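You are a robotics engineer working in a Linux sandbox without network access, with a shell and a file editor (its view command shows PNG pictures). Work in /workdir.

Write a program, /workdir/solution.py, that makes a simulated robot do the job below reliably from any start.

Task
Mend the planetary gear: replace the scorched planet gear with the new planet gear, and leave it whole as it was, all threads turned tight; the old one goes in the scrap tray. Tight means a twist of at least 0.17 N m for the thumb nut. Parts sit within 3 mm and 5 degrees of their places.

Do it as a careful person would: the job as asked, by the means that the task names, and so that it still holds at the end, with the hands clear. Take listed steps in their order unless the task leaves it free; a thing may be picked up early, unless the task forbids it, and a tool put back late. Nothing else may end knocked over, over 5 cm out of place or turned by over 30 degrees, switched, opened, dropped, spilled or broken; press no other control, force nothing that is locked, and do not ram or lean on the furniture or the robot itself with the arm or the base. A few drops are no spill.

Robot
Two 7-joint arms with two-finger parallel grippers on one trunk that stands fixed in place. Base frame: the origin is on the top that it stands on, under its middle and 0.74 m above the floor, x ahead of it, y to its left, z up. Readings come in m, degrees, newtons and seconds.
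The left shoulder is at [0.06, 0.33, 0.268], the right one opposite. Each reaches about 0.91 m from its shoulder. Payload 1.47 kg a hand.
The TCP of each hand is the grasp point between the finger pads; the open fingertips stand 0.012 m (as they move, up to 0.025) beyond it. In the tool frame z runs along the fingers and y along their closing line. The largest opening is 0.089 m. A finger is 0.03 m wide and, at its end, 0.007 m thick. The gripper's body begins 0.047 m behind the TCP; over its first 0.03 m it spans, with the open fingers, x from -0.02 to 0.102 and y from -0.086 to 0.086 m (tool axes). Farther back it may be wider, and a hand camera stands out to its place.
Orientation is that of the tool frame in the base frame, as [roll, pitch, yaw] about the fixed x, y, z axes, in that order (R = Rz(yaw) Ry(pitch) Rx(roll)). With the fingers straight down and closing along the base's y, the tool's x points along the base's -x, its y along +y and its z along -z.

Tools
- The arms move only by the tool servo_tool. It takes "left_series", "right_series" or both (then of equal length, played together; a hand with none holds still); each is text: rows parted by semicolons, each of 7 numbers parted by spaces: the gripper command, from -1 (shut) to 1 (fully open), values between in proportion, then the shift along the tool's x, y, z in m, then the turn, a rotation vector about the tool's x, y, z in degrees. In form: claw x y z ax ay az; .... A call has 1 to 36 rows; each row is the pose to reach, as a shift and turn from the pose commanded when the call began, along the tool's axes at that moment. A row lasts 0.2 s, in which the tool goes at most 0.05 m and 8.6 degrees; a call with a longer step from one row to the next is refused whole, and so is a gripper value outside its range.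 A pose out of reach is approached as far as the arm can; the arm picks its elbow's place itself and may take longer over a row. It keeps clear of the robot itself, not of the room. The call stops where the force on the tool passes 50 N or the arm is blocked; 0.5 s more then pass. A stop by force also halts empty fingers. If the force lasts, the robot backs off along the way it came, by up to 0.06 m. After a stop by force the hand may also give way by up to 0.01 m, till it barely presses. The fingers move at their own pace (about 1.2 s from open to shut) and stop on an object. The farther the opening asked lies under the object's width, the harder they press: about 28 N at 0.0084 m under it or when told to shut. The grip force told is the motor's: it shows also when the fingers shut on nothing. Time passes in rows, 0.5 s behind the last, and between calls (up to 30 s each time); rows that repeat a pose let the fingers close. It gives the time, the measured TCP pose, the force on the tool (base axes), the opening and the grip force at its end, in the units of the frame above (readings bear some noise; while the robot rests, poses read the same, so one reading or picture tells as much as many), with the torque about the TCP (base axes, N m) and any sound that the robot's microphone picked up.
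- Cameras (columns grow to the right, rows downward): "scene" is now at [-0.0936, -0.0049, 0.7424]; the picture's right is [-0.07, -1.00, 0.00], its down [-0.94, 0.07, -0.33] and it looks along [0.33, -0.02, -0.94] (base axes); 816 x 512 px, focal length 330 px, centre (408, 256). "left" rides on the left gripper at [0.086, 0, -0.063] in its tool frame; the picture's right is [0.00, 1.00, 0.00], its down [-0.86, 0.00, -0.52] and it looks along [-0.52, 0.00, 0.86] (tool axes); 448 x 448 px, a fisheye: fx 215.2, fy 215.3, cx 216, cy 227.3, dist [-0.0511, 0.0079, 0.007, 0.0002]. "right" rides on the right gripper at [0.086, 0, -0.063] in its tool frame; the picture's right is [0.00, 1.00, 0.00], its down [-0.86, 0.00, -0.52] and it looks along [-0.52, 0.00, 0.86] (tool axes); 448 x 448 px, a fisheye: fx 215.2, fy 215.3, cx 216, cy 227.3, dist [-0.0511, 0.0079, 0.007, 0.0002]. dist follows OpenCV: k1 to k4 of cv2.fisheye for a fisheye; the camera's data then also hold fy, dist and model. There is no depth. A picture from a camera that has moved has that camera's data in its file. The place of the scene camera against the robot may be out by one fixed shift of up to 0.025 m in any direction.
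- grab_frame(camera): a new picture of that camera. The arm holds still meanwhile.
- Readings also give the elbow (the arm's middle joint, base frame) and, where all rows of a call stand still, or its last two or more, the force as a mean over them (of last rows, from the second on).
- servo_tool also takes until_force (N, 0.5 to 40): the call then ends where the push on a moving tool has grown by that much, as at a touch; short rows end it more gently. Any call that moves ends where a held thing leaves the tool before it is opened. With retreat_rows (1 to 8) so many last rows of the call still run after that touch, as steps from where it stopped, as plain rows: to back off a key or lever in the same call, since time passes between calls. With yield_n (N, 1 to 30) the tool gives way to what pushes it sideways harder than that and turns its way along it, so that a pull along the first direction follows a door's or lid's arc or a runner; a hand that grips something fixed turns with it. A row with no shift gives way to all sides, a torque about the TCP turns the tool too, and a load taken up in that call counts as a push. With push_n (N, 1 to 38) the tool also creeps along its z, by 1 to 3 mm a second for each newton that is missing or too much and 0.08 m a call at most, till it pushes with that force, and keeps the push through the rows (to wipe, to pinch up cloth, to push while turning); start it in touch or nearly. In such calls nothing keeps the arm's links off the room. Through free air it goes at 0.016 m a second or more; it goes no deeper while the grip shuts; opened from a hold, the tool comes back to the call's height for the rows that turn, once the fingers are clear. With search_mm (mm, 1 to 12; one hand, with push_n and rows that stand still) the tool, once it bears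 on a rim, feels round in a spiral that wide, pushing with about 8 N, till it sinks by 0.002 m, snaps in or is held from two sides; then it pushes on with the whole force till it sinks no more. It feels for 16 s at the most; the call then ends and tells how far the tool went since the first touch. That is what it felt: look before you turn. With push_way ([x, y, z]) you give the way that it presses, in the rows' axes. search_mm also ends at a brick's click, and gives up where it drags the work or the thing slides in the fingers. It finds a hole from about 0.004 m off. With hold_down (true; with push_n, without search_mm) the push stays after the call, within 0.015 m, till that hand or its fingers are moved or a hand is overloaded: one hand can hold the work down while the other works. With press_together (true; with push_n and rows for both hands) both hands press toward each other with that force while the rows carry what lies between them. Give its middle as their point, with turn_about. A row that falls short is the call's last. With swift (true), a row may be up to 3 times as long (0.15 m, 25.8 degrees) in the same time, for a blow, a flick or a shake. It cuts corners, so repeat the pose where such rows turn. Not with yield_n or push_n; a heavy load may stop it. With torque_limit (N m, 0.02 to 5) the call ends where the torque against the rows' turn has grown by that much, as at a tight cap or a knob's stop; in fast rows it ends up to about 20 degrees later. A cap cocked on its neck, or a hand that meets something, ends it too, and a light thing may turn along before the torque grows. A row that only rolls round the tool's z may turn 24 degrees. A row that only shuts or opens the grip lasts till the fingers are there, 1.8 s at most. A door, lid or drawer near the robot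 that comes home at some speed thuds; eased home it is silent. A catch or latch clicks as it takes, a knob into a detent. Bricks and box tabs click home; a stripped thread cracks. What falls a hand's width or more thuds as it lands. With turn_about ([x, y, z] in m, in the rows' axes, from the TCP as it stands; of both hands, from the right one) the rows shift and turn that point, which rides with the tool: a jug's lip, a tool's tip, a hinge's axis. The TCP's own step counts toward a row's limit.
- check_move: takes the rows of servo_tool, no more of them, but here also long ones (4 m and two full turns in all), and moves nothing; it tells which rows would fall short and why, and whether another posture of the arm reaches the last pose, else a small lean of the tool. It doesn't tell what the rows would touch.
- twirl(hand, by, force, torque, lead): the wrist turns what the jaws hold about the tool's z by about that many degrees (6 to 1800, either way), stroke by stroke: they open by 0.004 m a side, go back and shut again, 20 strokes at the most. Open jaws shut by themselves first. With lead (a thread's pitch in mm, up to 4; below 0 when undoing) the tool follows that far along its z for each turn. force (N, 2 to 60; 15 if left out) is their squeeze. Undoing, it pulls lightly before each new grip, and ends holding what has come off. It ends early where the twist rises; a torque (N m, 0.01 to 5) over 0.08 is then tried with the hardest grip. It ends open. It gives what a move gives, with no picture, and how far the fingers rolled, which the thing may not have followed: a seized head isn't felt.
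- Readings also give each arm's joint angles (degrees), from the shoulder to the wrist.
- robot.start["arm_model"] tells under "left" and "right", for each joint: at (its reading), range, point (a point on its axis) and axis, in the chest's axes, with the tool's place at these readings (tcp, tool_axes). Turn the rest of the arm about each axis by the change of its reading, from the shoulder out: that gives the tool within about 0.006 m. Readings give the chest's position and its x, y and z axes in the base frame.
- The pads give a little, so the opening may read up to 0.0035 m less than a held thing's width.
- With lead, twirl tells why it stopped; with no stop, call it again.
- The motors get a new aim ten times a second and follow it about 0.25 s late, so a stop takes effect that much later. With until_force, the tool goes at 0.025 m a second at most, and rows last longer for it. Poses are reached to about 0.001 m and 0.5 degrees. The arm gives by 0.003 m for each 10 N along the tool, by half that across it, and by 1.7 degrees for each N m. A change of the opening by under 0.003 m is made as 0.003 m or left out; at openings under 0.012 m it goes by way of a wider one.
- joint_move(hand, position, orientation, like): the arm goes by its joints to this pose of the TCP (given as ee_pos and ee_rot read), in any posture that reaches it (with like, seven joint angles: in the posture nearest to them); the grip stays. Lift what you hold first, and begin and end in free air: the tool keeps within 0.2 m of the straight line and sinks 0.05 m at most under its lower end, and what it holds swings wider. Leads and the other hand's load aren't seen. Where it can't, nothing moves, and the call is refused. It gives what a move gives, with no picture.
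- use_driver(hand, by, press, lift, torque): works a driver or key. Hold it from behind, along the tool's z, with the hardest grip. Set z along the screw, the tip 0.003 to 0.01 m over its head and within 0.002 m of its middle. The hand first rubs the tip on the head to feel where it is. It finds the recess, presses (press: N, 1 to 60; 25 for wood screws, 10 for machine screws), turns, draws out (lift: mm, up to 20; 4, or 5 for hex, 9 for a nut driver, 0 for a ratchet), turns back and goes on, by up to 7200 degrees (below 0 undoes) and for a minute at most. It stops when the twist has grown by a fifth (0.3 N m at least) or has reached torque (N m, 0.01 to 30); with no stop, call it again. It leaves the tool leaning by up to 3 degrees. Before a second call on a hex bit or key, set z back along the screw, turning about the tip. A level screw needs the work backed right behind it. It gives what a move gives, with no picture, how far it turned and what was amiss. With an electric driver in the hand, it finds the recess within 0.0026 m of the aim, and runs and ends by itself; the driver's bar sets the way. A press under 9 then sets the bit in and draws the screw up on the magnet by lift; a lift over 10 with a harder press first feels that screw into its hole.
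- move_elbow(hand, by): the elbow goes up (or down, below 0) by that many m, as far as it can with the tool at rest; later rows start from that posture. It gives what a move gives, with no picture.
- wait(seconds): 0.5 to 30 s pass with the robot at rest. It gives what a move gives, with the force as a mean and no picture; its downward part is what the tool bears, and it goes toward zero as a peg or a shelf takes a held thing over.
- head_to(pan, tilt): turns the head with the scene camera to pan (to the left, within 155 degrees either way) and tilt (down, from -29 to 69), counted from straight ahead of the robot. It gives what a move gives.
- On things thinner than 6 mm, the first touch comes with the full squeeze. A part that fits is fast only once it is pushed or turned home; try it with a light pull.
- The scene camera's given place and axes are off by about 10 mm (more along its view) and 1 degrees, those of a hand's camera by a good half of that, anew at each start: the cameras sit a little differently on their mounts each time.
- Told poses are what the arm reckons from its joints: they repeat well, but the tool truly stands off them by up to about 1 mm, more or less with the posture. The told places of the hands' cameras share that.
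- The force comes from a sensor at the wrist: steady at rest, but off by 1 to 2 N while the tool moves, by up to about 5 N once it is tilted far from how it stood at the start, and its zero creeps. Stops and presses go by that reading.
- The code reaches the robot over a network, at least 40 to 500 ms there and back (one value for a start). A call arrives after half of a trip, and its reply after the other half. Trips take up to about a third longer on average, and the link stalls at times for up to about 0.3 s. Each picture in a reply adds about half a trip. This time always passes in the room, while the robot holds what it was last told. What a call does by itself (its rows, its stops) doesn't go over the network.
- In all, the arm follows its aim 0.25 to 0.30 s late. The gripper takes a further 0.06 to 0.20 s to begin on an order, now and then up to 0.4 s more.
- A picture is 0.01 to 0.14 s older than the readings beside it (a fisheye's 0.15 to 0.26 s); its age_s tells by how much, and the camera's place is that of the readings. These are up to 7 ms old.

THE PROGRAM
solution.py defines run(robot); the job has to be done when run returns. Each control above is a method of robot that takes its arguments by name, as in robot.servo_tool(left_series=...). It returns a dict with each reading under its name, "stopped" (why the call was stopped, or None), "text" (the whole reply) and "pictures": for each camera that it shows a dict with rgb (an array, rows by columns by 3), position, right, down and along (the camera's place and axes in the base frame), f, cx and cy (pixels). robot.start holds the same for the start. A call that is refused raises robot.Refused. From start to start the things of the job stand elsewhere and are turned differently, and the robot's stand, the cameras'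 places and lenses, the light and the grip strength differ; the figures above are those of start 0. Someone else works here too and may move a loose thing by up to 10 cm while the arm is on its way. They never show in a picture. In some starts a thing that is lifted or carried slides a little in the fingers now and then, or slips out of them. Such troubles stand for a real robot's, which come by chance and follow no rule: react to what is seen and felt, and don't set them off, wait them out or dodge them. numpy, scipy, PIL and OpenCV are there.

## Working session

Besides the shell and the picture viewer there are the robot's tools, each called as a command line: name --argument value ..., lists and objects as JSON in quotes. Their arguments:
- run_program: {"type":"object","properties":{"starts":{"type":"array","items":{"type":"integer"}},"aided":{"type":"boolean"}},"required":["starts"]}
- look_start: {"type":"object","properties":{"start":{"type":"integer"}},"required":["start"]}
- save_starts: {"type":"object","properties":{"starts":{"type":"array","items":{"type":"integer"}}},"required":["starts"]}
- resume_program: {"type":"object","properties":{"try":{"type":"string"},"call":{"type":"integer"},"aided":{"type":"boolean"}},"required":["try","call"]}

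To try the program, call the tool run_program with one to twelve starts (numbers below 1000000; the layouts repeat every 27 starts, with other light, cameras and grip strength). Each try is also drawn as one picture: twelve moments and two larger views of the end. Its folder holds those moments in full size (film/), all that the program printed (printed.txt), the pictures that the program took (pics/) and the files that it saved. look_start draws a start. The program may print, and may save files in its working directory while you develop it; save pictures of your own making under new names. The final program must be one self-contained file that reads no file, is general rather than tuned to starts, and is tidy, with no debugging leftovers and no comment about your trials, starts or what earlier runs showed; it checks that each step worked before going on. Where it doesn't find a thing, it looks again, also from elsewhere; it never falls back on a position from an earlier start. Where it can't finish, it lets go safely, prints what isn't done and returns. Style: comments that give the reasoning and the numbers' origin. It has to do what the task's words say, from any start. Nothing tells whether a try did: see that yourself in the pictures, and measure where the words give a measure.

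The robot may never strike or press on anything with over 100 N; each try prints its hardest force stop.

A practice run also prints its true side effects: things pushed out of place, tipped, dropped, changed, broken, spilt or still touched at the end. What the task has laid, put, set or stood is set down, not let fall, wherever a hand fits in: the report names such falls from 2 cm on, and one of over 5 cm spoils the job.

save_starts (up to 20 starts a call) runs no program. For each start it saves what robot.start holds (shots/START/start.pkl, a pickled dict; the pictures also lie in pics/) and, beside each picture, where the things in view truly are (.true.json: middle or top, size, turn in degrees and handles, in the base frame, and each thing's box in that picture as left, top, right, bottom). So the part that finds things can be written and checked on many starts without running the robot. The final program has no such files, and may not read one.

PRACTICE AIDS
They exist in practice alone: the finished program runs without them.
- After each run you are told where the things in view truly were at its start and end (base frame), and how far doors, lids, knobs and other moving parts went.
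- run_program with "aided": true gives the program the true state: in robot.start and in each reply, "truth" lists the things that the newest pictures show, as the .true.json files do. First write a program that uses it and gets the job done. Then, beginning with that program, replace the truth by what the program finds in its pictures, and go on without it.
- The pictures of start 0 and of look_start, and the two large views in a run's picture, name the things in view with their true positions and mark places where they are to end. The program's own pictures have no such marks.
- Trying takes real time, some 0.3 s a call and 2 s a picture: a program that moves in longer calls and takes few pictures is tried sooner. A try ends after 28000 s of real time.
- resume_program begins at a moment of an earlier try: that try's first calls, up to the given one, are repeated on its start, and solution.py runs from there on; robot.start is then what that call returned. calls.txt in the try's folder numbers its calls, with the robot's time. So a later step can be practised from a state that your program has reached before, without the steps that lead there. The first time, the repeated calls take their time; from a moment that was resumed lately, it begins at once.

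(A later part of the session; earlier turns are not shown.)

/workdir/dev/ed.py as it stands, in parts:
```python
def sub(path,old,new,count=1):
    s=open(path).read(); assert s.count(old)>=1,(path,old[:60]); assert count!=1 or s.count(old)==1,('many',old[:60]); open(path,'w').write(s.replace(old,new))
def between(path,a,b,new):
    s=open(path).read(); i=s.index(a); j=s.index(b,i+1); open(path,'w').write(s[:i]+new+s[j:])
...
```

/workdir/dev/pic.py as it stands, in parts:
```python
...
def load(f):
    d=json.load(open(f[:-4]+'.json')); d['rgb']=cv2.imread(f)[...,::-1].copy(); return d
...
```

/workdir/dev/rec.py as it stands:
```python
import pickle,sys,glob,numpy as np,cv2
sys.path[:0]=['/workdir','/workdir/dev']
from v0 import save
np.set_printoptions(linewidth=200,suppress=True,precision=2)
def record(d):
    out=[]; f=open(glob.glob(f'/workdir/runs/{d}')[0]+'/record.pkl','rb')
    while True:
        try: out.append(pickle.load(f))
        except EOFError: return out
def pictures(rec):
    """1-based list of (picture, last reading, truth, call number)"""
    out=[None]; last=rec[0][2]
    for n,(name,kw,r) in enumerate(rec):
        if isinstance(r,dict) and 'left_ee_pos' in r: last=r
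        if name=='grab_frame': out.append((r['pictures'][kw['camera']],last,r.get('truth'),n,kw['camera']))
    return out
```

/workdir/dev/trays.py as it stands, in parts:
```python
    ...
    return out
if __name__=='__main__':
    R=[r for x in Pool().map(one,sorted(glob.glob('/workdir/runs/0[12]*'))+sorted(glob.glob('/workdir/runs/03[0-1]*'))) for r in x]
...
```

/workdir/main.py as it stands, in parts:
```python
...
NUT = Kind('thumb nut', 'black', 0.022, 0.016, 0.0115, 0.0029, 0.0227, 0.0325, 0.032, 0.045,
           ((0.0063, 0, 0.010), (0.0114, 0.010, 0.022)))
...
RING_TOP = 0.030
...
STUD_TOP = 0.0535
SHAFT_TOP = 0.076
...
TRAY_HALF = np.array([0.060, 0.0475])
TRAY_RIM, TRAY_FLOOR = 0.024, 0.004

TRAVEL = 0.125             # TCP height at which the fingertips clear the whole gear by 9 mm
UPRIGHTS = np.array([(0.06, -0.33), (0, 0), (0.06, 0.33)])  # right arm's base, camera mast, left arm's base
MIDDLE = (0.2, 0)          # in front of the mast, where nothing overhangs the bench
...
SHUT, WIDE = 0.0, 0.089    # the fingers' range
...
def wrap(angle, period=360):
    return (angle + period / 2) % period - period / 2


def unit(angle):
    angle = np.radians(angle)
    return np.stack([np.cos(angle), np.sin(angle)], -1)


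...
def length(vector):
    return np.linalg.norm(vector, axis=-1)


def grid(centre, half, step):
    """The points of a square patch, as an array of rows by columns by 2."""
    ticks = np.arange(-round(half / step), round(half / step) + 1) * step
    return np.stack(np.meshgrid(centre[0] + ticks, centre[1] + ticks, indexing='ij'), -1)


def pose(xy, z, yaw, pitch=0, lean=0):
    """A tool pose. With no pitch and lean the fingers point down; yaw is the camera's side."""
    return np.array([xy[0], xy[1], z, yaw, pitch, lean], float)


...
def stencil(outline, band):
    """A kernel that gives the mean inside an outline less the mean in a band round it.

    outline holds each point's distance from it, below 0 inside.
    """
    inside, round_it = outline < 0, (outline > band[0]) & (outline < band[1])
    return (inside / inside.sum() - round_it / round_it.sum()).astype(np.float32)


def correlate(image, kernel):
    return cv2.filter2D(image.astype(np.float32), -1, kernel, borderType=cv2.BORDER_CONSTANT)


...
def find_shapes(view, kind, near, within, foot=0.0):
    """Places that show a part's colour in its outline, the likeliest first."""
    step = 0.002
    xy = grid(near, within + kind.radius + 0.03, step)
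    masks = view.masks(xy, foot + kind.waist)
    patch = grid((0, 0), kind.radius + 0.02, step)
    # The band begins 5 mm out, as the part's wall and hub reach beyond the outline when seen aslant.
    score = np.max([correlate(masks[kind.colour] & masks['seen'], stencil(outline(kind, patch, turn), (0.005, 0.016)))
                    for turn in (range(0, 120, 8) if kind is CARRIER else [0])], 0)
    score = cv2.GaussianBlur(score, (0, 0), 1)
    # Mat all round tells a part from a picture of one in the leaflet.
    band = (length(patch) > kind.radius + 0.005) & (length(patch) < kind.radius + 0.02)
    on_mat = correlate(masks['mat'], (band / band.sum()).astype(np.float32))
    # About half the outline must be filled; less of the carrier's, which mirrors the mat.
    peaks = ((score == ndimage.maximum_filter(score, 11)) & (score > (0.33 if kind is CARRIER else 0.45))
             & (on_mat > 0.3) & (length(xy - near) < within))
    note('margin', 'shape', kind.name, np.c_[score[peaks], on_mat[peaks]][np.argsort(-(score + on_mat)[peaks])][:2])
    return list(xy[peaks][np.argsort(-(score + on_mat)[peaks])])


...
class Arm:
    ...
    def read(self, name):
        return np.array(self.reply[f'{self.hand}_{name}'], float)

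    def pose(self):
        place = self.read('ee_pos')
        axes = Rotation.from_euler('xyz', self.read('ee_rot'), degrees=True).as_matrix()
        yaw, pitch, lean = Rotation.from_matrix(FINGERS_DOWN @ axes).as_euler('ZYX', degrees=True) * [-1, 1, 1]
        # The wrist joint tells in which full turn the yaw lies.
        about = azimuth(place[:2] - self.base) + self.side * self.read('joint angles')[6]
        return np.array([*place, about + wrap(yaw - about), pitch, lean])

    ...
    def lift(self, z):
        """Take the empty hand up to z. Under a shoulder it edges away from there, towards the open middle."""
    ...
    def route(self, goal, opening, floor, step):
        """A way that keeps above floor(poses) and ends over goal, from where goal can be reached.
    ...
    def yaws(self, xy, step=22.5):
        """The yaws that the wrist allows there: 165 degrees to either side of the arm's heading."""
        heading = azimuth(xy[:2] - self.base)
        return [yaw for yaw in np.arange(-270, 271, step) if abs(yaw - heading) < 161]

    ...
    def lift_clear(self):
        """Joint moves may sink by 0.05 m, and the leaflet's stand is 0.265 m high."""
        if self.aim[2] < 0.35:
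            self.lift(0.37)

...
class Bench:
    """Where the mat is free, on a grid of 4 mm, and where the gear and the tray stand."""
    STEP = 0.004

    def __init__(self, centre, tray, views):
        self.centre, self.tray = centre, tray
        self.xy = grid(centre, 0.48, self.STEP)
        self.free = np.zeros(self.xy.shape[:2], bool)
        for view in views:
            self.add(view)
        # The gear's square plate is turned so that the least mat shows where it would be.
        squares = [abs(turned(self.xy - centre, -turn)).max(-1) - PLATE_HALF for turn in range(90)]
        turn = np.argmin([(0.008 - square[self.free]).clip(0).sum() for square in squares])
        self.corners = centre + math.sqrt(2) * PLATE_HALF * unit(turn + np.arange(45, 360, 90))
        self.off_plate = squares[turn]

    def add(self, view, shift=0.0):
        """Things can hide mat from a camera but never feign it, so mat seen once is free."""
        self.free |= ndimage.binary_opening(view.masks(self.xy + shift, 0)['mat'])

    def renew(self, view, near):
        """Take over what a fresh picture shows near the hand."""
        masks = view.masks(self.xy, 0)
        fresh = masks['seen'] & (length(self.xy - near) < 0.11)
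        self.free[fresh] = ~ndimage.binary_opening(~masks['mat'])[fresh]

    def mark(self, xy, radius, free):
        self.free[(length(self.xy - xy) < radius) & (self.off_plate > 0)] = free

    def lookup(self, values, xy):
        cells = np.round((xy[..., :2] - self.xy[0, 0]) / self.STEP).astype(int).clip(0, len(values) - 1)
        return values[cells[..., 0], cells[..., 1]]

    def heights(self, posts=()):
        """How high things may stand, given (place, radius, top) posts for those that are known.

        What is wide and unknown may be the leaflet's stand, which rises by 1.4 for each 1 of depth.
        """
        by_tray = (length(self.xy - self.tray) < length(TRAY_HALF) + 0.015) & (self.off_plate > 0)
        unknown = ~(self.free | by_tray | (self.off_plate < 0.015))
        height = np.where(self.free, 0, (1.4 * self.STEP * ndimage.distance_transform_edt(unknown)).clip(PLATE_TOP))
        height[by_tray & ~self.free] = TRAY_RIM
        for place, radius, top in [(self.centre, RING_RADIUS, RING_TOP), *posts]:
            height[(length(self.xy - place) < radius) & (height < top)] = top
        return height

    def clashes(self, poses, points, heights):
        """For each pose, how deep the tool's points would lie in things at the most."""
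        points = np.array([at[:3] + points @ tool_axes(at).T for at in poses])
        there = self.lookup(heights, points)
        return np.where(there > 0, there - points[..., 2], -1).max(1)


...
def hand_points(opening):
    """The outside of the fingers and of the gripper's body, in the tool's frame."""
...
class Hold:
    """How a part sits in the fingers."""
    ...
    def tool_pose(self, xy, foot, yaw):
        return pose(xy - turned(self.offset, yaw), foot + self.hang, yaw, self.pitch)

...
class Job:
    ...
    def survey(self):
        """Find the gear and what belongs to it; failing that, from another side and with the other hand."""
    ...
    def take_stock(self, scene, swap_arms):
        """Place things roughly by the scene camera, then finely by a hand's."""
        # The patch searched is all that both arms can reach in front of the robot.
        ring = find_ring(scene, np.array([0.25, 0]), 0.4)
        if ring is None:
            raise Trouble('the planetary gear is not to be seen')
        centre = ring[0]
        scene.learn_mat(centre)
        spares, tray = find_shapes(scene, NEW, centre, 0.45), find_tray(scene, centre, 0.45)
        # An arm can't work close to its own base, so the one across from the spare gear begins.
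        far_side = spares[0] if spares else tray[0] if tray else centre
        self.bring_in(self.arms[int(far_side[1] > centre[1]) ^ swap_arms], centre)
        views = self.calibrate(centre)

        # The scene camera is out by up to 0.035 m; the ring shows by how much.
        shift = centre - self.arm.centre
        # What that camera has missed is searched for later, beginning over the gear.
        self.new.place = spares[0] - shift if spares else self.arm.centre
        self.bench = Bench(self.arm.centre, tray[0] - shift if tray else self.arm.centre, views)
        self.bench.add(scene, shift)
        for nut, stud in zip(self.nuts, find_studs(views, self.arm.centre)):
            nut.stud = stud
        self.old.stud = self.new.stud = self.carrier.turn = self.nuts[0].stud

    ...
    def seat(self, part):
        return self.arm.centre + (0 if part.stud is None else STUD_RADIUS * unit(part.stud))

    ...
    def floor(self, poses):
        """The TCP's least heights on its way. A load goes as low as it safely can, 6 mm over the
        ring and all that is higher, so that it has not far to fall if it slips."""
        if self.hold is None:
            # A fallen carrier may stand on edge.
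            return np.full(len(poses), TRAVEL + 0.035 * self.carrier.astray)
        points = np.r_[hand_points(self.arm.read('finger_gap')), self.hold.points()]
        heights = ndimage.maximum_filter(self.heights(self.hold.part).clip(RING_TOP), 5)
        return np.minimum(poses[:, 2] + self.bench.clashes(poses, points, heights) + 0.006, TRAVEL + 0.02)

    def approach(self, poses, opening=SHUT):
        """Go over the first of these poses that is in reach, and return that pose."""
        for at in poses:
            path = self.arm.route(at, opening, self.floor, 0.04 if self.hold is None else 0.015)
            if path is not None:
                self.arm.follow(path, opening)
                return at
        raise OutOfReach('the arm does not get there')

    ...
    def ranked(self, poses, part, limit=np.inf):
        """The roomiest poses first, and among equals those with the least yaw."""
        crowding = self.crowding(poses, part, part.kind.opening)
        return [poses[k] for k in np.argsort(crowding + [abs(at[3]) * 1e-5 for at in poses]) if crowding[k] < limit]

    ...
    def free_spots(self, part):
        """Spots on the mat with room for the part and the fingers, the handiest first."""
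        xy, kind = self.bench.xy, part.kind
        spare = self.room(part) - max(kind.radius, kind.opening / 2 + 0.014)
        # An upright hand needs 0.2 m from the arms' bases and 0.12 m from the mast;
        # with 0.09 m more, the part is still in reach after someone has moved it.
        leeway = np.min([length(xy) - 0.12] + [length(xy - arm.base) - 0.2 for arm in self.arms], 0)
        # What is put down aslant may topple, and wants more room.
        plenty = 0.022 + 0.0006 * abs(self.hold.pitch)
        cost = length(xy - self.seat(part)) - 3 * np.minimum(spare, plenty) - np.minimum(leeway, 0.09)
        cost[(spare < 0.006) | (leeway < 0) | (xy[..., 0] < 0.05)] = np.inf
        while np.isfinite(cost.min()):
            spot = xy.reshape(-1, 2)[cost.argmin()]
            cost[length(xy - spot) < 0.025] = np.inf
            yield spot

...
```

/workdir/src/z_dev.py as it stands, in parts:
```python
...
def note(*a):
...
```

View /tmp/a.png

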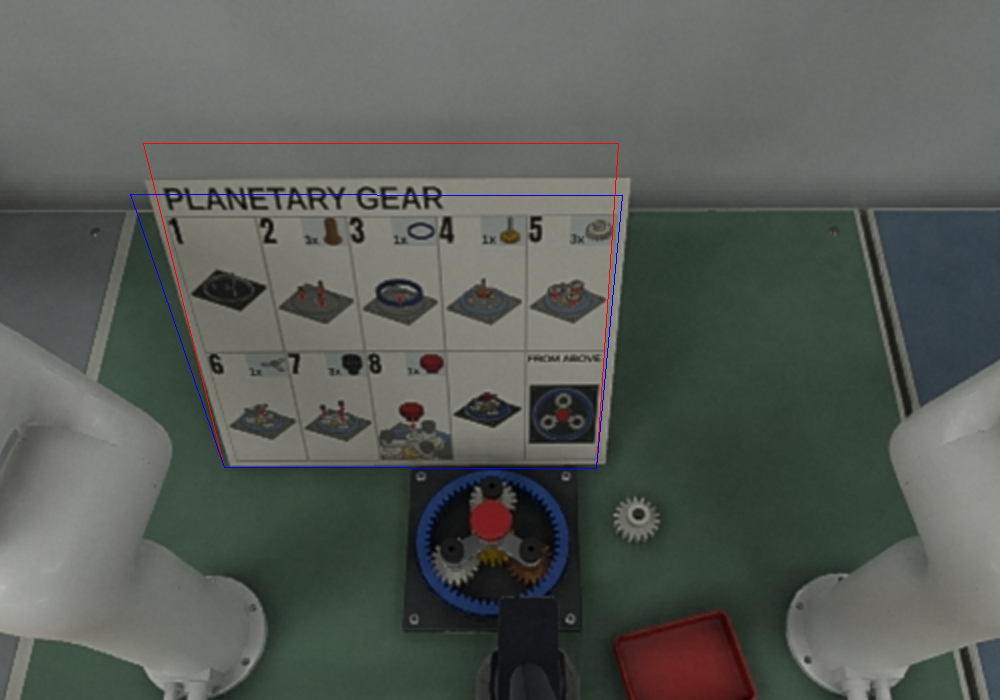

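```bash
cd /workdir && mkdir -p old/src_v6b && cp src/* old/src_v6b/ && cat dev/ed.py build.sh && ls runs/*/record.pkl | sed 's#runs/##; s#/record.pkl##' | tr '\n' ' '; ls dev; nproc
```

```text
def sub(path,old,new,count=1):
    s=open(path).read(); assert s.count(old)>=1,(path,old[:60]); assert count!=1 or s.count(old)==1,('many',old[:60]); open(path,'w').write(s.replace(old,new))
def between(path,a,b,new):
    s=open(path).read(); i=s.index(a); j=s.index(b,i+1); open(path,'w').write(s[:i]+new+s[j:])
A,B,C,D='src/a_head.py','src/b_vision.py','src/c_arm.py','src/d_job.py'
cat src/a_head.py src/b_vision.py src/c_arm.py src/d_job.py > main.py
cat main.py src/z_dev.py > solution.py
python -c "import ast;ast.parse(open('solution.py').read())"
016_start1 016_start17 016_start19 016_start6 018_start0 018_start1 018_start10 018_start11 018_start12 018_start2 018_start3 018_start4 018_start5 018_start7 018_start8 018_start9 019_start0 019_start18 019_start25 019_start26 019_start3 019_start5 019_start6 019_start7 020_start0 020_start11 020_start13 020_start15 020_start20 020_start24 020_start4 020_start5 020_start7 020_start8 021_start1 021_start10 021_start13 021_start14 021_start15 021_start16 021_start18 021_start2 021_start20 021_start21 021_start22 021_start3 022_start10 022_start14 022_start20 022_start22 022_start23 022_start3 023_start0 023_start13 023_start25 023_start4 024_start17 024_start24 024_start5 024_start8 025_start15 025_start24 025_start5 025_start8 026_start0 026_start13 026_start25 026_start8 027_start27 027_start28 027_start29 027_start31 027_start33 027_start34 027_start36 027_start38 027_start39 027_start43 027_start45 027_start46 028_start28 028_start31 028_start34 028_start46 029_start30 029_start32 029_start35 029_start37 029_start40 029_start41 029_start42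 029_start44 029_start47 029_start48 029_start49 029_start50 030_start32 030_start35 030_start38 030_start59 030_start62 030_start86 031_start32 031_start37 031_start41 031_start44 031_start50 031_start62 032_start13 032_start21 032_start35 032_start47 032_start5 032_start62 033_start1 033_start13 033_start20 033_start24 033_start3 033_start8 034_start10 034_start15 034_start18 034_start21 034_start3 034_start8 038_start56 038_start58 038_start63 038_start64 038_start65 038_start66 038_start83 038_start85 039_start110 039_start65 039_start67 039_start68 039_start69 039_start70 039_start71 039_start72 039_start73 039_start74 039_start75 039_start76 arm.py
base.py
cal0.py
cal1.py
cal2.py
calls.py
cmp.py
drop_test.py
drop_test2.py
ed.py
events.py
fallen.py
final.py
inj.sh
inj_turn.py
inject.py
lie.py
lie_test.py
lies.py
m0.py
m1.py
m2.py
m3.py
m4.py
margins.py
mont.py
mounts.pkl
neg.py
pic.py
reachshow.py
rec.py
rsum.sh
samples.pkl
samples.py
show_s.py
ssum.py
stress.py
stress.sh
sum.sh
toss.py
toss.sh
trays.py
tsum.sh
v0.py
views.py
2
```

```bash
cd /workdir && cat > dev/benches.py <<'E'
"""Replay the survey of recorded runs; cache the Bench's free grid."""
import sys,glob,pickle,os; sys.path[:0]=['/workdir','/workdir/dev']
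import numpy as np
from rec import *
import main as M
M.note=lambda *a:None
class Stop(Exception): pass
class Replay:
    class Refused(Exception): pass
    def __init__(s,path):
        s.f=open(path,'rb'); s.start=pickle.load(s.f)[2]
    def __getattr__(s,name):
        def call(**kw):
            n,k,r=pickle.load(s.f)
            if n!=name: raise Stop(n+'!='+name)
            if isinstance(r,str): raise s.Refused(r)
            return r
        return call
def job_of(d):
    j=M.Job(Replay(f'/workdir/runs/{d}/record.pkl')); j.survey(); return j
if __name__=='__main__':
    out={}
    for p in sorted(glob.glob('/workdir/runs/0[23]*/record.pkl')):
        d=p.split('/')[-2]
        if int(d[:3])<27: continue
        try: j=job_of(d)
        except Exception as e: print(d,'skip',repr(e)[:60]); continue
        out[d]=j.bench; print(d,end=' ',flush=True)
    pickle.dump(out,open('/workdir/dev/benches.pkl','wb'))
    print(sorted({int(d.split('start')[1])%27 for d in out}))
E
sh build.sh; time python dev/benches.py
```

```text
027_start27 027_start28 027_start29 027_start31 027_start33 027_start34 027_start36 027_start38 027_start39 027_start43 027_start45 027_start46 028_start28 028_start31 028_start34 028_start46 029_start30 029_start32 029_start35 029_start37 029_start40 029_start41 029_start42 029_start44 029_start47 029_start48 029_start49 029_start50 030_start32 030_start35 030_start38 030_start59 030_start62 030_start86 031_start32 031_start37 031_start41 031_start44 031_start50 031_start62 032_start13 032_start21 032_start35 032_start47 032_start5 032_start62 033_start1 033_start13 033_start20 033_start24 033_start3 033_start8 034_start10 034_start15 034_start18 034_start21 034_start3 034_start8 038_start56 038_start58 038_start63 038_start64 038_start65 038_start66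 038_start83 038_start85 039_start110 039_start65 039_start67 039_start68 039_start69 039_start70 039_start71 039_start72 039_start73 039_start74 039_start75 039_start76 [0, 1, 2, 3, 4, 5, 6, 7, 8, 9, 10, 11, 12, 13, 14, 15, 16, 17, 18, 19, 20, 21, 22, 23, 24]
real	6m2.324s
user	6m28.468s
sys	0m1.219s
```

```bash
cd /workdir && cat > /tmp/leaf.py <<'E'
import sys,pickle,json,time; sys.path[:0]=['/workdir','/workdir/dev']
import numpy as np,cv2
import main as M
from main import *
B=pickle.load(open('/workdir/dev/benches.pkl','rb'))
HALF=0.21
def fit(self):
    patch, best = grid((0, 0), 0.26, self.STEP), (-9, None, None)
    for turn in range(0, 360, 3):
        depth, aside = patch @ unit(turn), abs(patch @ unit(turn + 90)) - HALF
        bands = [(aside < 0) & (abs(depth + 0.01) < 0.01), (abs(aside - 0.02) < 0.02) & (abs(depth - 0.02) < 0.02),
                 (aside < 0) & (abs(depth - 0.05) < 0.05)]
        score = correlate(self.free, sum(w * band / band.sum() for w, band in zip((1, 1, -8), bands)).astype(np.float32))
        if score.max() > best[0]:
            best = score.max(), self.xy.reshape(-1, 2)[score.argmax()], turn
    return best
ims=[]
for d,b in sorted(B.items(),key=lambda kv:int(kv[0].split('start')[1])%27):
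    s=int(d.split('start')[1])%27
    T={t['name']:t for t in json.load(open(f'/workdir/shots/{s}/pics/000_scene.true.json'))['things']}
    t=time.time(); sc,foot,turn=fit(b); t=time.time()-t
    L=T.get('leaflet')
    if L:
        n=unit(L['yaw']+90); f=np.array(L['centre'][:2])-0.0965*n
        print(s,d,'%.2f'%sc,'depth err %.0f along err %.0f turn err %.0f'%(1000*(foot-f)@n,1000*(foot-f)@unit(L['yaw']),wrap(turn-L['yaw']-90)))
    else: print(s,d,'%.2f'%sc,'   none',foot.round(3),turn,'%.2fs'%t)
    if s not in [k for k,_ in ims]:
        im=np.dstack([b.free*np.uint8(200)]*3).copy()
        pts=np.array([foot+unit(turn+90)*HALF,foot-unit(turn+90)*HALF,foot-unit(turn+90)*HALF+unit(turn)*.15,foot+unit(turn+90)*HALF+unit(turn)*.15])
        cv2.polylines(im,[((pts-b.xy[0,0])/b.STEP)[:,::-1].round().astype(np.int32)],True,(0,0,255))
        im=np.ascontiguousarray(im[::-1,::-1]); cv2.putText(im,'%d %.2f'%(s,sc),(4,16),0,.5,(0,255,255),1); ims.append((s,im))
ims=[i for _,i in ims]
while len(ims)%5: ims.append(ims[0]*0)
cv2.imwrite('/tmp/a.png',np.vstack([np.hstack(ims[k:k+5]) for k in range(0,len(ims),5)]))
E
python /tmp/leaf.py
```

```text
0 027_start27 1.52    none [-0.095  0.009] 180 0.76s
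1 027_start28 1.47    none [-0.083  0.117] 186 0.77s
1 028_start28 1.48    none [-0.083  0.117] 186 0.77s
1 033_start1 1.41    none [-0.083  0.113] 186 0.76s
2 027_start29 1.33    none [-0.096  0.137] 183 0.76s
2 038_start56 1.42    none [-0.091  0.149] 183 0.76s
2 038_start83 1.44    none [-0.09  0.15] 183 0.76s
2 039_start110 1.36    none [-0.091  0.141] 183 0.73s
3 029_start30 1.53    none [-0.099 -0.048] 174 0.86s
3 033_start3 1.50    none [-0.099 -0.043] 174 0.87s
3 034_start3 1.52    none [-0.099 -0.046] 174 0.84s
4 027_start31 1.77 depth err 3 along err -1 turn err 1
4 028_start31 1.75 depth err 3 along err -1 turn err 1
4 038_start58 1.62 depth err 5 along err 3 turn err 1
4 038_start85 1.69 depth err 3 along err -5 turn err 1
5 029_start32 1.48    none [-0.082  0.015] 183 0.84s
5 030_start32 1.47    none [-0.082  0.023] 183 0.82s
5 030_start59 1.48    none [-0.083  0.019] 186 0.84s
5 030_start86 1.38    none [-0.083  0.015] 183 0.85s
5 031_start32 1.49    none [-0.082  0.023] 183 0.81s
5 032_start5 1.57    none [-0.084  0.019] 183 0.84s
6 027_start33 1.43    none [-0.083 -0.119] 180 0.85s
7 027_start34 1.52    none [-0.088  0.049] 180 0.83s
7 028_start34 1.51    none [-0.087  0.049] 180 0.83s
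8 029_start35 1.61 depth err 7 along err 5 turn err 1
8 030_start35 1.63 depth err 3 along err 4 turn err 1
8 030_start62 1.67 depth err 4 along err -0 turn err 1
8 031_start62 1.67 depth err 4 along err -0 turn err 1
8 032_start35 1.63 depth err 3 along err 4 turn err 1
8 032_start62 1.66 depth err 4 along err -0 turn err 1
8 033_start8 1.69 depth err 4 along err -7 turn err -2
8 034_start8 1.70 depth err 4 along err -7 turn err -2
9 027_start36 1.64 depth err 4 along err 2 turn err 0
9 038_start63 1.72 depth err 8 along err -1 turn err 0
10 029_start37 1.34    none [-0.123  0.039] 183 0.52s
10 031_start37 1.34    none [-0.123  0.039] 183 0.52s
10 034_start10 1.57    none [-0.119  0.014] 180 0.53s
10 038_start64 1.50    none [-0.122  0.031] 183 0.60s
11 027_start38 1.83 depth err 2 along err -0 turn err 0
11 030_start38 1.82 depth err 2 along err -1 turn err 0
11 038_start65 1.55 depth err 13 along err -7 turn err 0
11 039_start65 1.55 depth err 13 along err -7 turn err 0
12 027_start39 1.52    none [-0.067 -0.169] 180 0.70s
12 038_start66 1.40    none [-0.068 -0.17 ] 180 0.64s
13 029_start40 1.64 depth err 8 along err 8 turn err 0
13 032_start13 1.82 depth err 1 along err -4 turn err 0
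13 033_start13 1.81 depth err 1 along err -4 turn err 0
13 039_start67 1.55 depth err 12 along err 8 turn err 0
14 029_start41 1.41    none [-0.107  0.145] 177 0.55s
14 031_start41 1.39    none [-0.107  0.145] 177 0.52s
14 039_start68 1.46    none [-0.107  0.149] 177 0.51s
15 029_start42 1.79 depth err 7 along err 3 turn err 0
15 034_start15 1.73 depth err 7 along err -1 turn err 0
15 039_start69 1.67 depth err 6 along err 12 turn err 0
16 027_start43 1.33 depth err 187 along err -306 turn err -66
16 039_start70 1.40 depth err -1 along err -2 turn err 0
17 029_start44 1.65 depth err 5 along err 2 turn err -1
17 031_start44 1.65 depth err 5 along err 2 turn err -1
17 039_start71 1.55 depth err 8 along err 7 turn err 2
18 027_start45 1.51    none [-0.067  0.085] 180 0.60s
18 034_start18 1.50    none [-0.071  0.085] 180 0.61s
18 039_start72 1.44    none [-0.075  0.085] 180 0.50s
19 027_start46 1.78 depth err 2 along err 1 turn err -1
19 028_start46 1.79 depth err 1 along err -3 turn err -1
19 039_start73 1.50 depth err 7 along err -13 turn err -1
20 029_start47 1.68 depth err 6 along err -6 turn err 0
20 032_start47 1.63 depth err 5 along err -18 turn err 0
20 033_start20 1.76 depth err 1 along err -1 turn err 0
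20 039_start74 1.64 depth err 2 along err -5 turn err 0
21 029_start48 1.67 depth err 6 along err 18 turn err 0
21 032_start21 1.65 depth err 4 along err 1 turn err 0
21 034_start21 1.66 depth err 4 along err 1 turn err 0
21 039_start75 1.59 depth err 11 along err 14 turn err 0
22 029_start49 1.63 depth err 9 along err -5 turn err 0
22 039_start76 1.72 depth err 4 along err -12 turn err 0
23 029_start50 1.69 depth err 4 along err -3 turn err 0
23 031_start50 1.70 depth err 4 along err -3 turn err 0
24 033_start24 1.54    none [-0.099 -0.019] 180 0.74s
```

View /tmp/a.png

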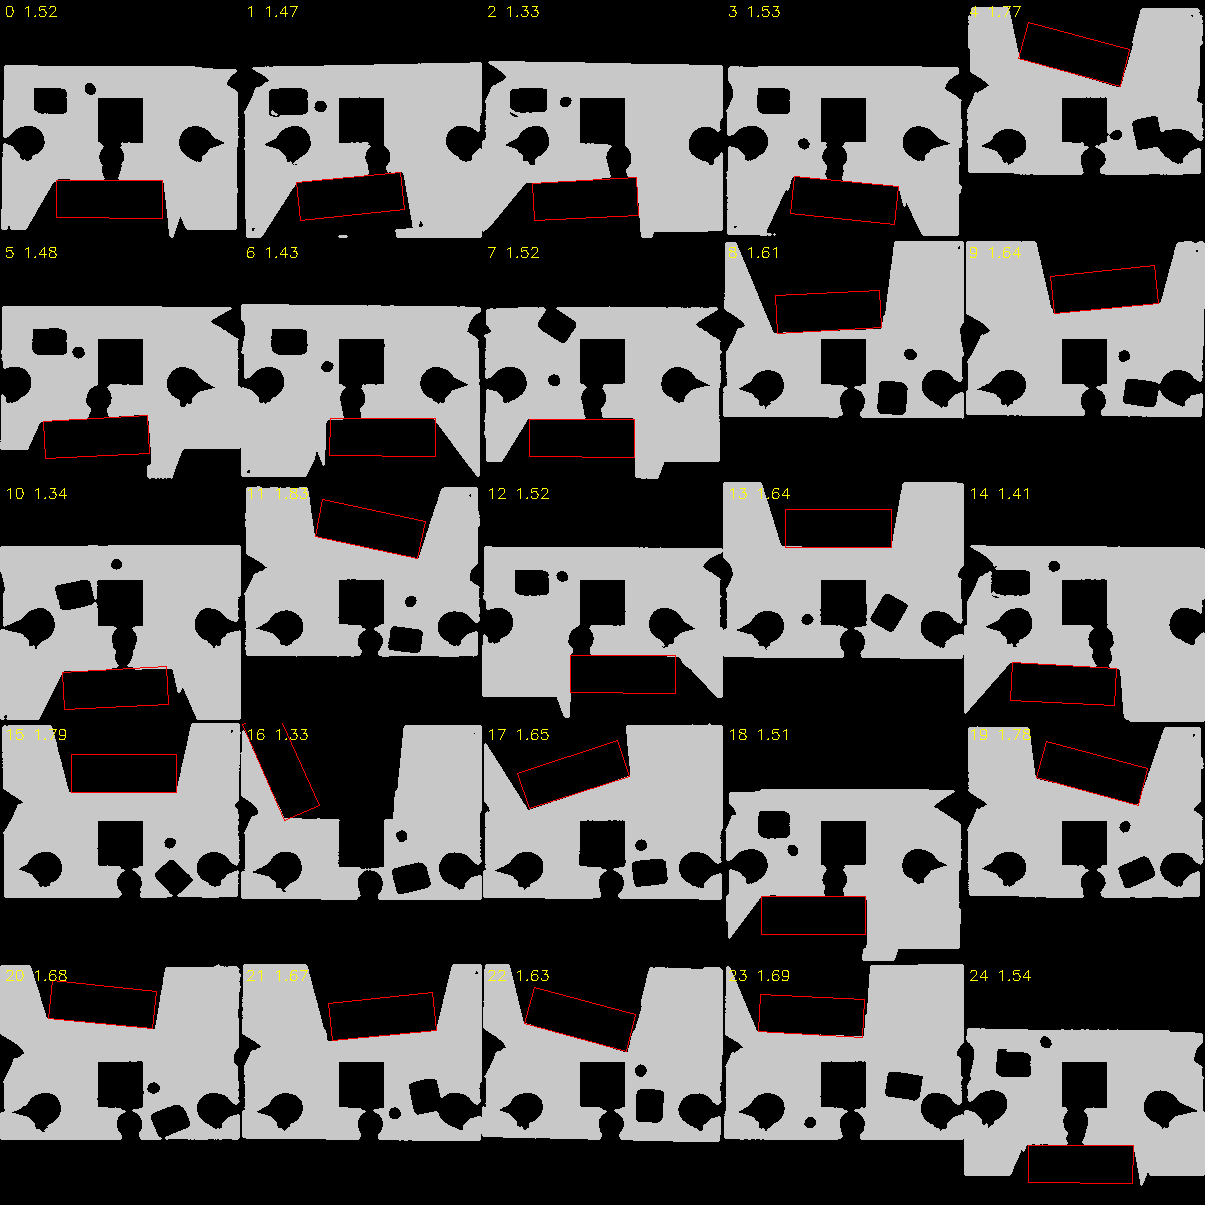

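```bash
cd /workdir && cat > /tmp/leaf.py <<'E'
import sys,pickle,json,time; sys.path[:0]=['/workdir','/workdir/dev']
import numpy as np,cv2
import main as M
from main import *
B=pickle.load(open('/workdir/dev/benches.pkl','rb'))
HALF=0.21
def fit(self):
    patch, res = grid((0, 0), 0.26, self.STEP), []
    ground = self.free | (self.off_plate < 0.004)
    for turn in range(0, 360, 3):
        depth, aside = patch @ unit(turn), abs(patch @ unit(turn + 90)) - HALF
        bands = [(aside < 0) & (abs(depth + 0.01) < 0.01), (abs(aside - 0.025) < 0.025) & (abs(depth - 0.015) < 0.015),
                 (aside < 0) & (abs(depth - 0.05) < 0.05)]
        score = correlate(ground, sum(w * band / band.sum() for w, band in zip((1, 2, -12), bands)).astype(np.float32))
        res.append((score.max(), self.xy.reshape(-1, 2)[score.argmax()], turn))
    best=max(res,key=lambda r:r[0])
    return best,max(r[0] for r in res if abs(wrap(r[2]-best[2]))>25)
rows=[]
for d,b in sorted(B.items(),key=lambda kv:int(kv[0].split('start')[1])%27):
    s=int(d.split('start')[1])%27
    T={t['name']:t for t in json.load(open(f'/workdir/shots/{s}/pics/000_scene.true.json'))['things']}
    (sc,foot,turn),second=fit(b)
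    L=T.get('leaflet')
    if L:
        n=unit(L['yaw']+90); f=np.array(L['centre'][:2])-0.0965*n
        print(s,d[-4:],'%.2f %.2f'%(sc,second),'d%.0f a%.0f t%.0f'%(1000*(foot-f)@n,1000*(foot-f)@unit(L['yaw']),wrap(turn-L['yaw']-90)),end=' | ')
    else: print(s,d[-4:],'%.2f %.2f'%(sc,second),turn,end=' | ')
E
python /tmp/leaf.py
```

```text
0 rt27 2.37 1.91 180 | 1 rt28 2.37 1.82 186 | 1 rt28 2.39 1.83 186 | 1 art1 2.26 1.98 186 | 2 rt29 2.05 2.00 183 | 2 rt56 2.30 1.99 183 | 2 rt83 2.31 1.98 183 | 2 t110 2.20 1.88 183 | 3 rt30 2.44 1.97 174 | 3 art3 2.40 1.33 177 | 3 art3 2.41 1.33 174 | 4 rt31 2.73 1.98 d3 a-1 t1 | 4 rt31 2.70 1.99 d3 a-1 t1 | 4 rt58 2.51 1.99 d5 a3 t1 | 4 rt85 2.62 1.99 d4 a-1 t1 | 5 rt32 2.39 1.96 183 | 5 rt32 2.39 1.96 183 | 5 rt59 2.35 1.97 186 | 5 rt86 2.25 1.98 183 | 5 rt32 2.41 1.95 183 | 5 art5 2.53 1.99 183 | 6 rt33 2.30 1.90 180 | 7 rt34 2.43 1.99 180 | 7 rt34 2.42 1.98 180 | 8 rt35 2.50 2.00 d7 a5 t1 | 8 rt35 2.51 2.00 d3 a4 t1 | 8 rt62 2.58 1.99 d4 a-0 t1 | 8 rt62 2.61 2.01 d4 a-0 t1 | 8 rt35 2.52 1.99 d3 a4 t1 | 8 rt62 2.59 2.01 d4 a-0 t1 | 8 art8 2.62 1.99 d3 a5 t1 | 8 art8 2.61 1.99 d4 a-7 t-2 | 9 rt36 2.51 1.98 d3 a6 t0 | 9 rt63 2.62 1.99 d8 a-1 t0 | 10 rt37 2.17 1.95 183 | 10 rt37 2.16 1.95 183 | 10 rt10 2.49 1.29 180 | 10 rt64 2.41 1.34 183 | 11 rt38 2.78 1.98 d2 a-0 t0 | 11 rt38 2.76 1.98 d2 a-1 t0 | 11 rt65 2.34 1.99 d13 a-7 t0 | 11 rt65 2.34 1.99 d13 a-7 t0 | 12 rt39 2.42 1.90 180 | 12 rt66 2.25 1.84 180 | 13 rt40 2.47 1.97 d8 a8 t0 | 13 rt13 2.73 1.98 d1 a-4 t0 | 13 rt13 2.73 1.98 d1 a-4 t0 | 13 rt67 2.29 1.98 d12 a8 t0 | 14 rt41 2.26 1.95 177 | 14 rt41 2.22 1.96 177 | 14 rt68 2.32 1.88 177 | 15 rt42 2.69 1.98 d7 a3 t0 | 15 rt15 2.58 1.98 d7 a-1 t0 | 15 rt69 2.49 1.98 d6 a12 t0 | 16 rt43 2.56 1.99 d-1 a2 t0 | 16 rt70 2.75 1.99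 d-1 a-2 t0 | 17 rt44 2.53 1.96 d5 a2 t-1 | 17 rt44 2.53 1.96 d5 a2 t-1 | 17 rt71 2.42 1.96 d8 a-6 t-1 | 18 rt45 2.42 1.93 180 | 18 rt18 2.37 1.95 180 | 18 rt72 2.31 1.99 180 | 19 rt46 2.72 1.98 d2 a1 t-1 | 19 rt46 2.72 1.99 d1 a-3 t-1 | 19 rt73 2.33 1.98 d10 a-18 t-1 | 20 rt47 2.54 1.98 d5 a-10 t0 | 20 rt47 2.49 1.96 d5 a-18 t0 | 20 rt20 2.65 1.97 d1 a-1 t0 | 20 rt74 2.49 1.97 d2 a-5 t0 | 21 rt48 2.53 1.97 d6 a14 t0 | 21 rt21 2.46 1.99 d4 a1 t0 | 21 rt21 2.47 1.99 d4 a1 t0 | 21 rt75 2.45 1.97 d11 a14 t0 | 22 rt49 2.51 1.99 d11 a-1 t0 | 22 rt76 2.60 1.98 d4 a-12 t0 | 23 rt50 2.59 1.98 d7 a-11 t0 | 23 rt50 2.61 1.98 d8 a0 t3 | 24 rt24 2.45 1.56 180 | 
```

```bash
cd /workdir && python - <<'E'
import sys; sys.path.insert(0,'dev')
from ed import *
sub(A,"""TRAY_RIM, TRAY_FLOOR = 0.024, 0.004
""","""TRAY_RIM, TRAY_FLOOR = 0.024, 0.004
LEAFLET_HALF, LEAFLET_TOP = 0.21, 0.265  # an A3 sheet across, on a stand
LEAFLET_SLOPE = 1.75       # it leans back by 30 degrees
""")
sub(C,"""        self.off_plate = squares[turn]

""","""        self.off_plate = squares[turn]
        self.add(scene, shift)
        self.leaflet = self.fit_leaflet()

    def fit_leaflet(self):
        \"\"\"The heights of the leaflet's stand: a wedge with sheer ends, and open ground before and beside its foot.\"\"\"
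        def across(xy, turn):
            return xy @ unit(turn), abs(xy @ unit(turn + 90)) - LEAFLET_HALF

        ground, patch = self.free | (self.off_plate < self.STEP), grid((0, 0), 0.26, self.STEP)
        # The front and the two ends score 1 each, so any other corner of the mat stays at 2.
        best, heights = 2.1, np.zeros(ground.shape)
        for turn in range(0, 360, 3):
            depth, aside = across(patch, turn)
            front, under = (aside < 0) & (abs(depth + 0.01) < 0.01), (aside < 0) & (abs(depth - 0.05) < 0.05)
            ends = (abs(aside - 0.025) < 0.025) & (abs(depth - 0.015) < 0.015)
            score = correlate(ground, front / front.sum() + 2 * ends / ends.sum() - 12 * under / under.sum())
            if score.max() > best:
                best = score.max()
                depth, aside = across(self.xy - self.xy.reshape(-1, 2)[score.argmax()], turn)
                # The fit is good to some 5 mm at the foot and 20 mm at the ends; the stand is 0.2 deep.
                heights = (LEAFLET_SLOPE * (depth + 0.005)).clip(0, LEAFLET_TOP) * (aside < 0.02) * (depth < 0.22)
        note('margin', 'leaflet', best)
        return heights

""")
sub(C,'''    """Where the mat is free, on a grid of 4 mm, and where the gear and the tray stand."""
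    STEP = 0.004

    def __init__(self, centre, tray, views):
''','''    """Where the mat is free, on a grid of 4 mm, and where the gear, the tray and the leaflet stand."""
    STEP = 0.004

    def __init__(self, centre, tray, views, scene, shift):
''')
sub(C,"""        What is wide and unknown may be the leaflet's stand, which rises by 1.4 for each 1 of depth.
""","""        What is unknown may be a little higher than it is wide, so it rises by 1.4 for each 1 from its edge.
""")
sub(C,"""            height[(length(self.xy - place) < radius) & (height < top)] = top
        return height
""","""            height[(length(self.xy - place) < radius) & (height < top)] = top
        return np.maximum(height, self.leaflet)
""")
sub(D,"""if tray else self.arm.centre, views)
        self.bench.add(scene, shift)
""","""if tray else self.arm.centre, views, scene, shift)
""")
between(D,"        if self.hold is None:\n            # A fallen carrier may stand on edge.","    def approach(","""        points = hand_points(self.arm.read('finger_gap'))
        if self.hold is None:
            low = TRAVEL + 0.035 * self.carrier.astray  # a fallen carrier may stand on edge
        else:
            points = np.r_[points, self.hold.points()]
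            heights = ndimage.maximum_filter(self.heights(self.hold.part).clip(RING_TOP), 5)
            low = np.minimum(poses[:, 2] + self.bench.clashes(poses, points, heights) + 0.006, TRAVEL + 0.02)
        # Only the leaflet stands higher than the gear.
        return np.maximum(low, poses[:, 2] + self.bench.clashes(poses, points, self.bench.leaflet) + 0.006)

""")
sub(D,"""        cost[(spare < 0.006)""","""        # The hand's body sweeps 0.14 m round the TCP, from 0.08 m up.
        cost += 2 * ndimage.gaussian_filter(1. * (self.bench.leaflet > 0.08), 0.07 / Bench.STEP)
        cost[(spare < 0.006)""")
sub(C,'''        """Joint moves may sink by 0.05 m, and the leaflet's stand is 0.265 m high."""
        if self.aim[2] < 0.35:
            self.lift(0.37)''','''        """Joint moves may sink by 0.05 m, and even then the fingers must pass over the leaflet."""
        if self.aim[2] < LEAFLET_TOP + 0.085:
            self.lift(LEAFLET_TOP + 0.105)''')
sub(B,"""def correlate(image, kernel):
    return cv2.filter2D(image.astype(np.float32), -1, kernel, borderType=cv2.BORDER_CONSTANT)""","""def correlate(image, kernel):
    return cv2.filter2D(image.astype(np.float32), -1, kernel.astype(np.float32), borderType=cv2.BORDER_CONSTANT)""")
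sub(B,"    return (inside / inside.sum() - round_it / round_it.sum()).astype(np.float32)","    return inside / inside.sum() - round_it / round_it.sum()")
sub(B,"(band / band.sum()).astype(np.float32))","band / band.sum())")
E
sh build.sh
cat > /tmp/plan.py <<'E'
import sys; sys.path[:0]=['/workdir','/workdir/dev']
from benches import *
from main import *
import json
def true_wedge(b,s):
    T={t['name']:t for t in json.load(open(f'/workdir/shots/{s}/pics/000_scene.true.json'))['things']}
    L=T.get('leaflet')
    if not L: return b.leaflet*0
    n=unit(L['yaw']+90); f=np.array(L['centre'][:2])-0.0965*n
    d=(b.xy-f)@n; a=abs((b.xy-f)@unit(L['yaw']))
    return (1.75*d).clip(0,.265)*(a<.21)*(d<.193)
ims=[]
for d in sys.argv[1:]:
    j=job_of(d); arm=j.arm; arm.verdict=lambda *a:'every row is in reach'
    W=true_wedge(j.bench,int(d.split('start')[1])%27)
    im=(np.dstack([j.bench.free*150+j.bench.leaflet*300,j.bench.free*150,j.bench.free*150])).astype(np.uint8).copy()
    for part in (j.wheel,*j.nuts,j.carrier):
        k=part.kind; seat=j.seat(part); yaw=71 if k is NUT else 0
        j.hold=Hold(part,k.hang,np.zeros(2),0); arm.aim=pose(seat,k.hang+.006+(SHAFT_TOP if part.stud is None else STUD_TOP),yaw)
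        arm.reply=dict(arm.reply,**{arm.hand+'_finger_gap':k.width})
        for n,spot in enumerate(j.free_spots(part)):
            r=j.ranked([j.hold.tool_pose(spot,0,y) for y in arm.yaws(spot)],part,.004)
            if r: break
        path=arm.route(r[0],SHUT,j.floor,.015)
        cl=j.bench.clashes(np.array(path+[r[0]]),hand_points(k.width),W)
        print(d,k.name,n,spot.round(3),r[0][3],'foot peak %.3f'%(max(p[2] for p in path)-k.hang),'end %.3f'%(path[-1][2]-k.hang),'true clash %.3f'%cl.max())
        part.place=spot; j.hold=None
        cv2.circle(im,tuple(((spot-j.bench.xy[0,0])/.004)[::-1].round().astype(int).tolist()),int(k.radius/.004),(0,255,255),1)
    ims.append(cv2.resize(im[::-1,::-1],None,fx=1.5,fy=1.5))
cv2.imwrite('/tmp/a.png',np.hstack(ims))
E
python /tmp/plan.py 039_start70 030_start62 039_start76 038_start85
```

```text
039_start70 hand wheel 0 [ 0.11 -0.1 ] 0.0 foot peak 0.082 end 0.036 true clash -0.145
039_start70 thumb nut 0 [ 0.21 -0.19] -22.5 foot peak 0.082 end 0.040 true clash -0.038
039_start70 thumb nut 0 [0.17 0.16] 90.0 foot peak 0.068 end 0.036 true clash -0.031
039_start70 thumb nut 0 [ 0.34 -0.25] 0.0 foot peak 0.192 end 0.036 true clash -0.019
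039_start70 carrier 0 [ 0.26 -0.27] 0.0 foot peak 0.110 end 0.036 true clash -0.038
030_start62 hand wheel 0 [ 0.16 -0.12] 0.0 foot peak 0.082 end 0.036 true clash -0.111
030_start62 thumb nut 0 [ 0.11 -0.09] 0.0 foot peak 0.060 end 0.036 true clash -0.186
030_start62 thumb nut 0 [ 0.21 -0.09] -180.0 foot peak 0.067 end 0.036 true clash -0.019
030_start62 thumb nut 0 [0.17 0.16] 90.0 foot peak 0.059 end 0.036 true clash -1.000
030_start62 carrier 0 [ 0.29 -0.22] -45.0 foot peak 0.112 end 0.036 true clash -0.022
039_start76 hand wheel 0 [0.2  0.19] 0.0 foot peak 0.082 end 0.036 true clash -0.115
039_start76 thumb nut 0 [ 0.25 -0.18] -22.5 foot peak 0.093 end 0.036 true clash -0.054
039_start76 thumb nut 0 [0.26 0.16] -180.0 foot peak 0.059 end 0.036 true clash -0.027
039_start76 thumb nut 0 [0.24 0.25] 22.5 foot peak 0.059 end 0.036 true clash -0.031
039_start76 carrier 0 [ 0.33 -0.23] 0.0 foot peak 0.177 end 0.112 true clash -0.025
038_start85 hand wheel 0 [ 0.19 -0.11] 0.0 foot peak 0.082 end 0.036 true clash -0.070
038_start85 thumb nut 0 [0.21 0.17] 0.0 foot peak 0.082 end 0.036 true clash -0.158
038_start85 thumb nut 0 [0.28 0.16] 67.5 foot peak 0.059 end 0.036 true clash -0.043
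038_start85 thumb nut 0 [0.17 0.16] 0.0 foot peak 0.060 end 0.036 true clash -1.000
038_start85 carrier 0 [0.27 0.25] 0.0 foot peak 0.082 end 0.036 true clash -0.055
```

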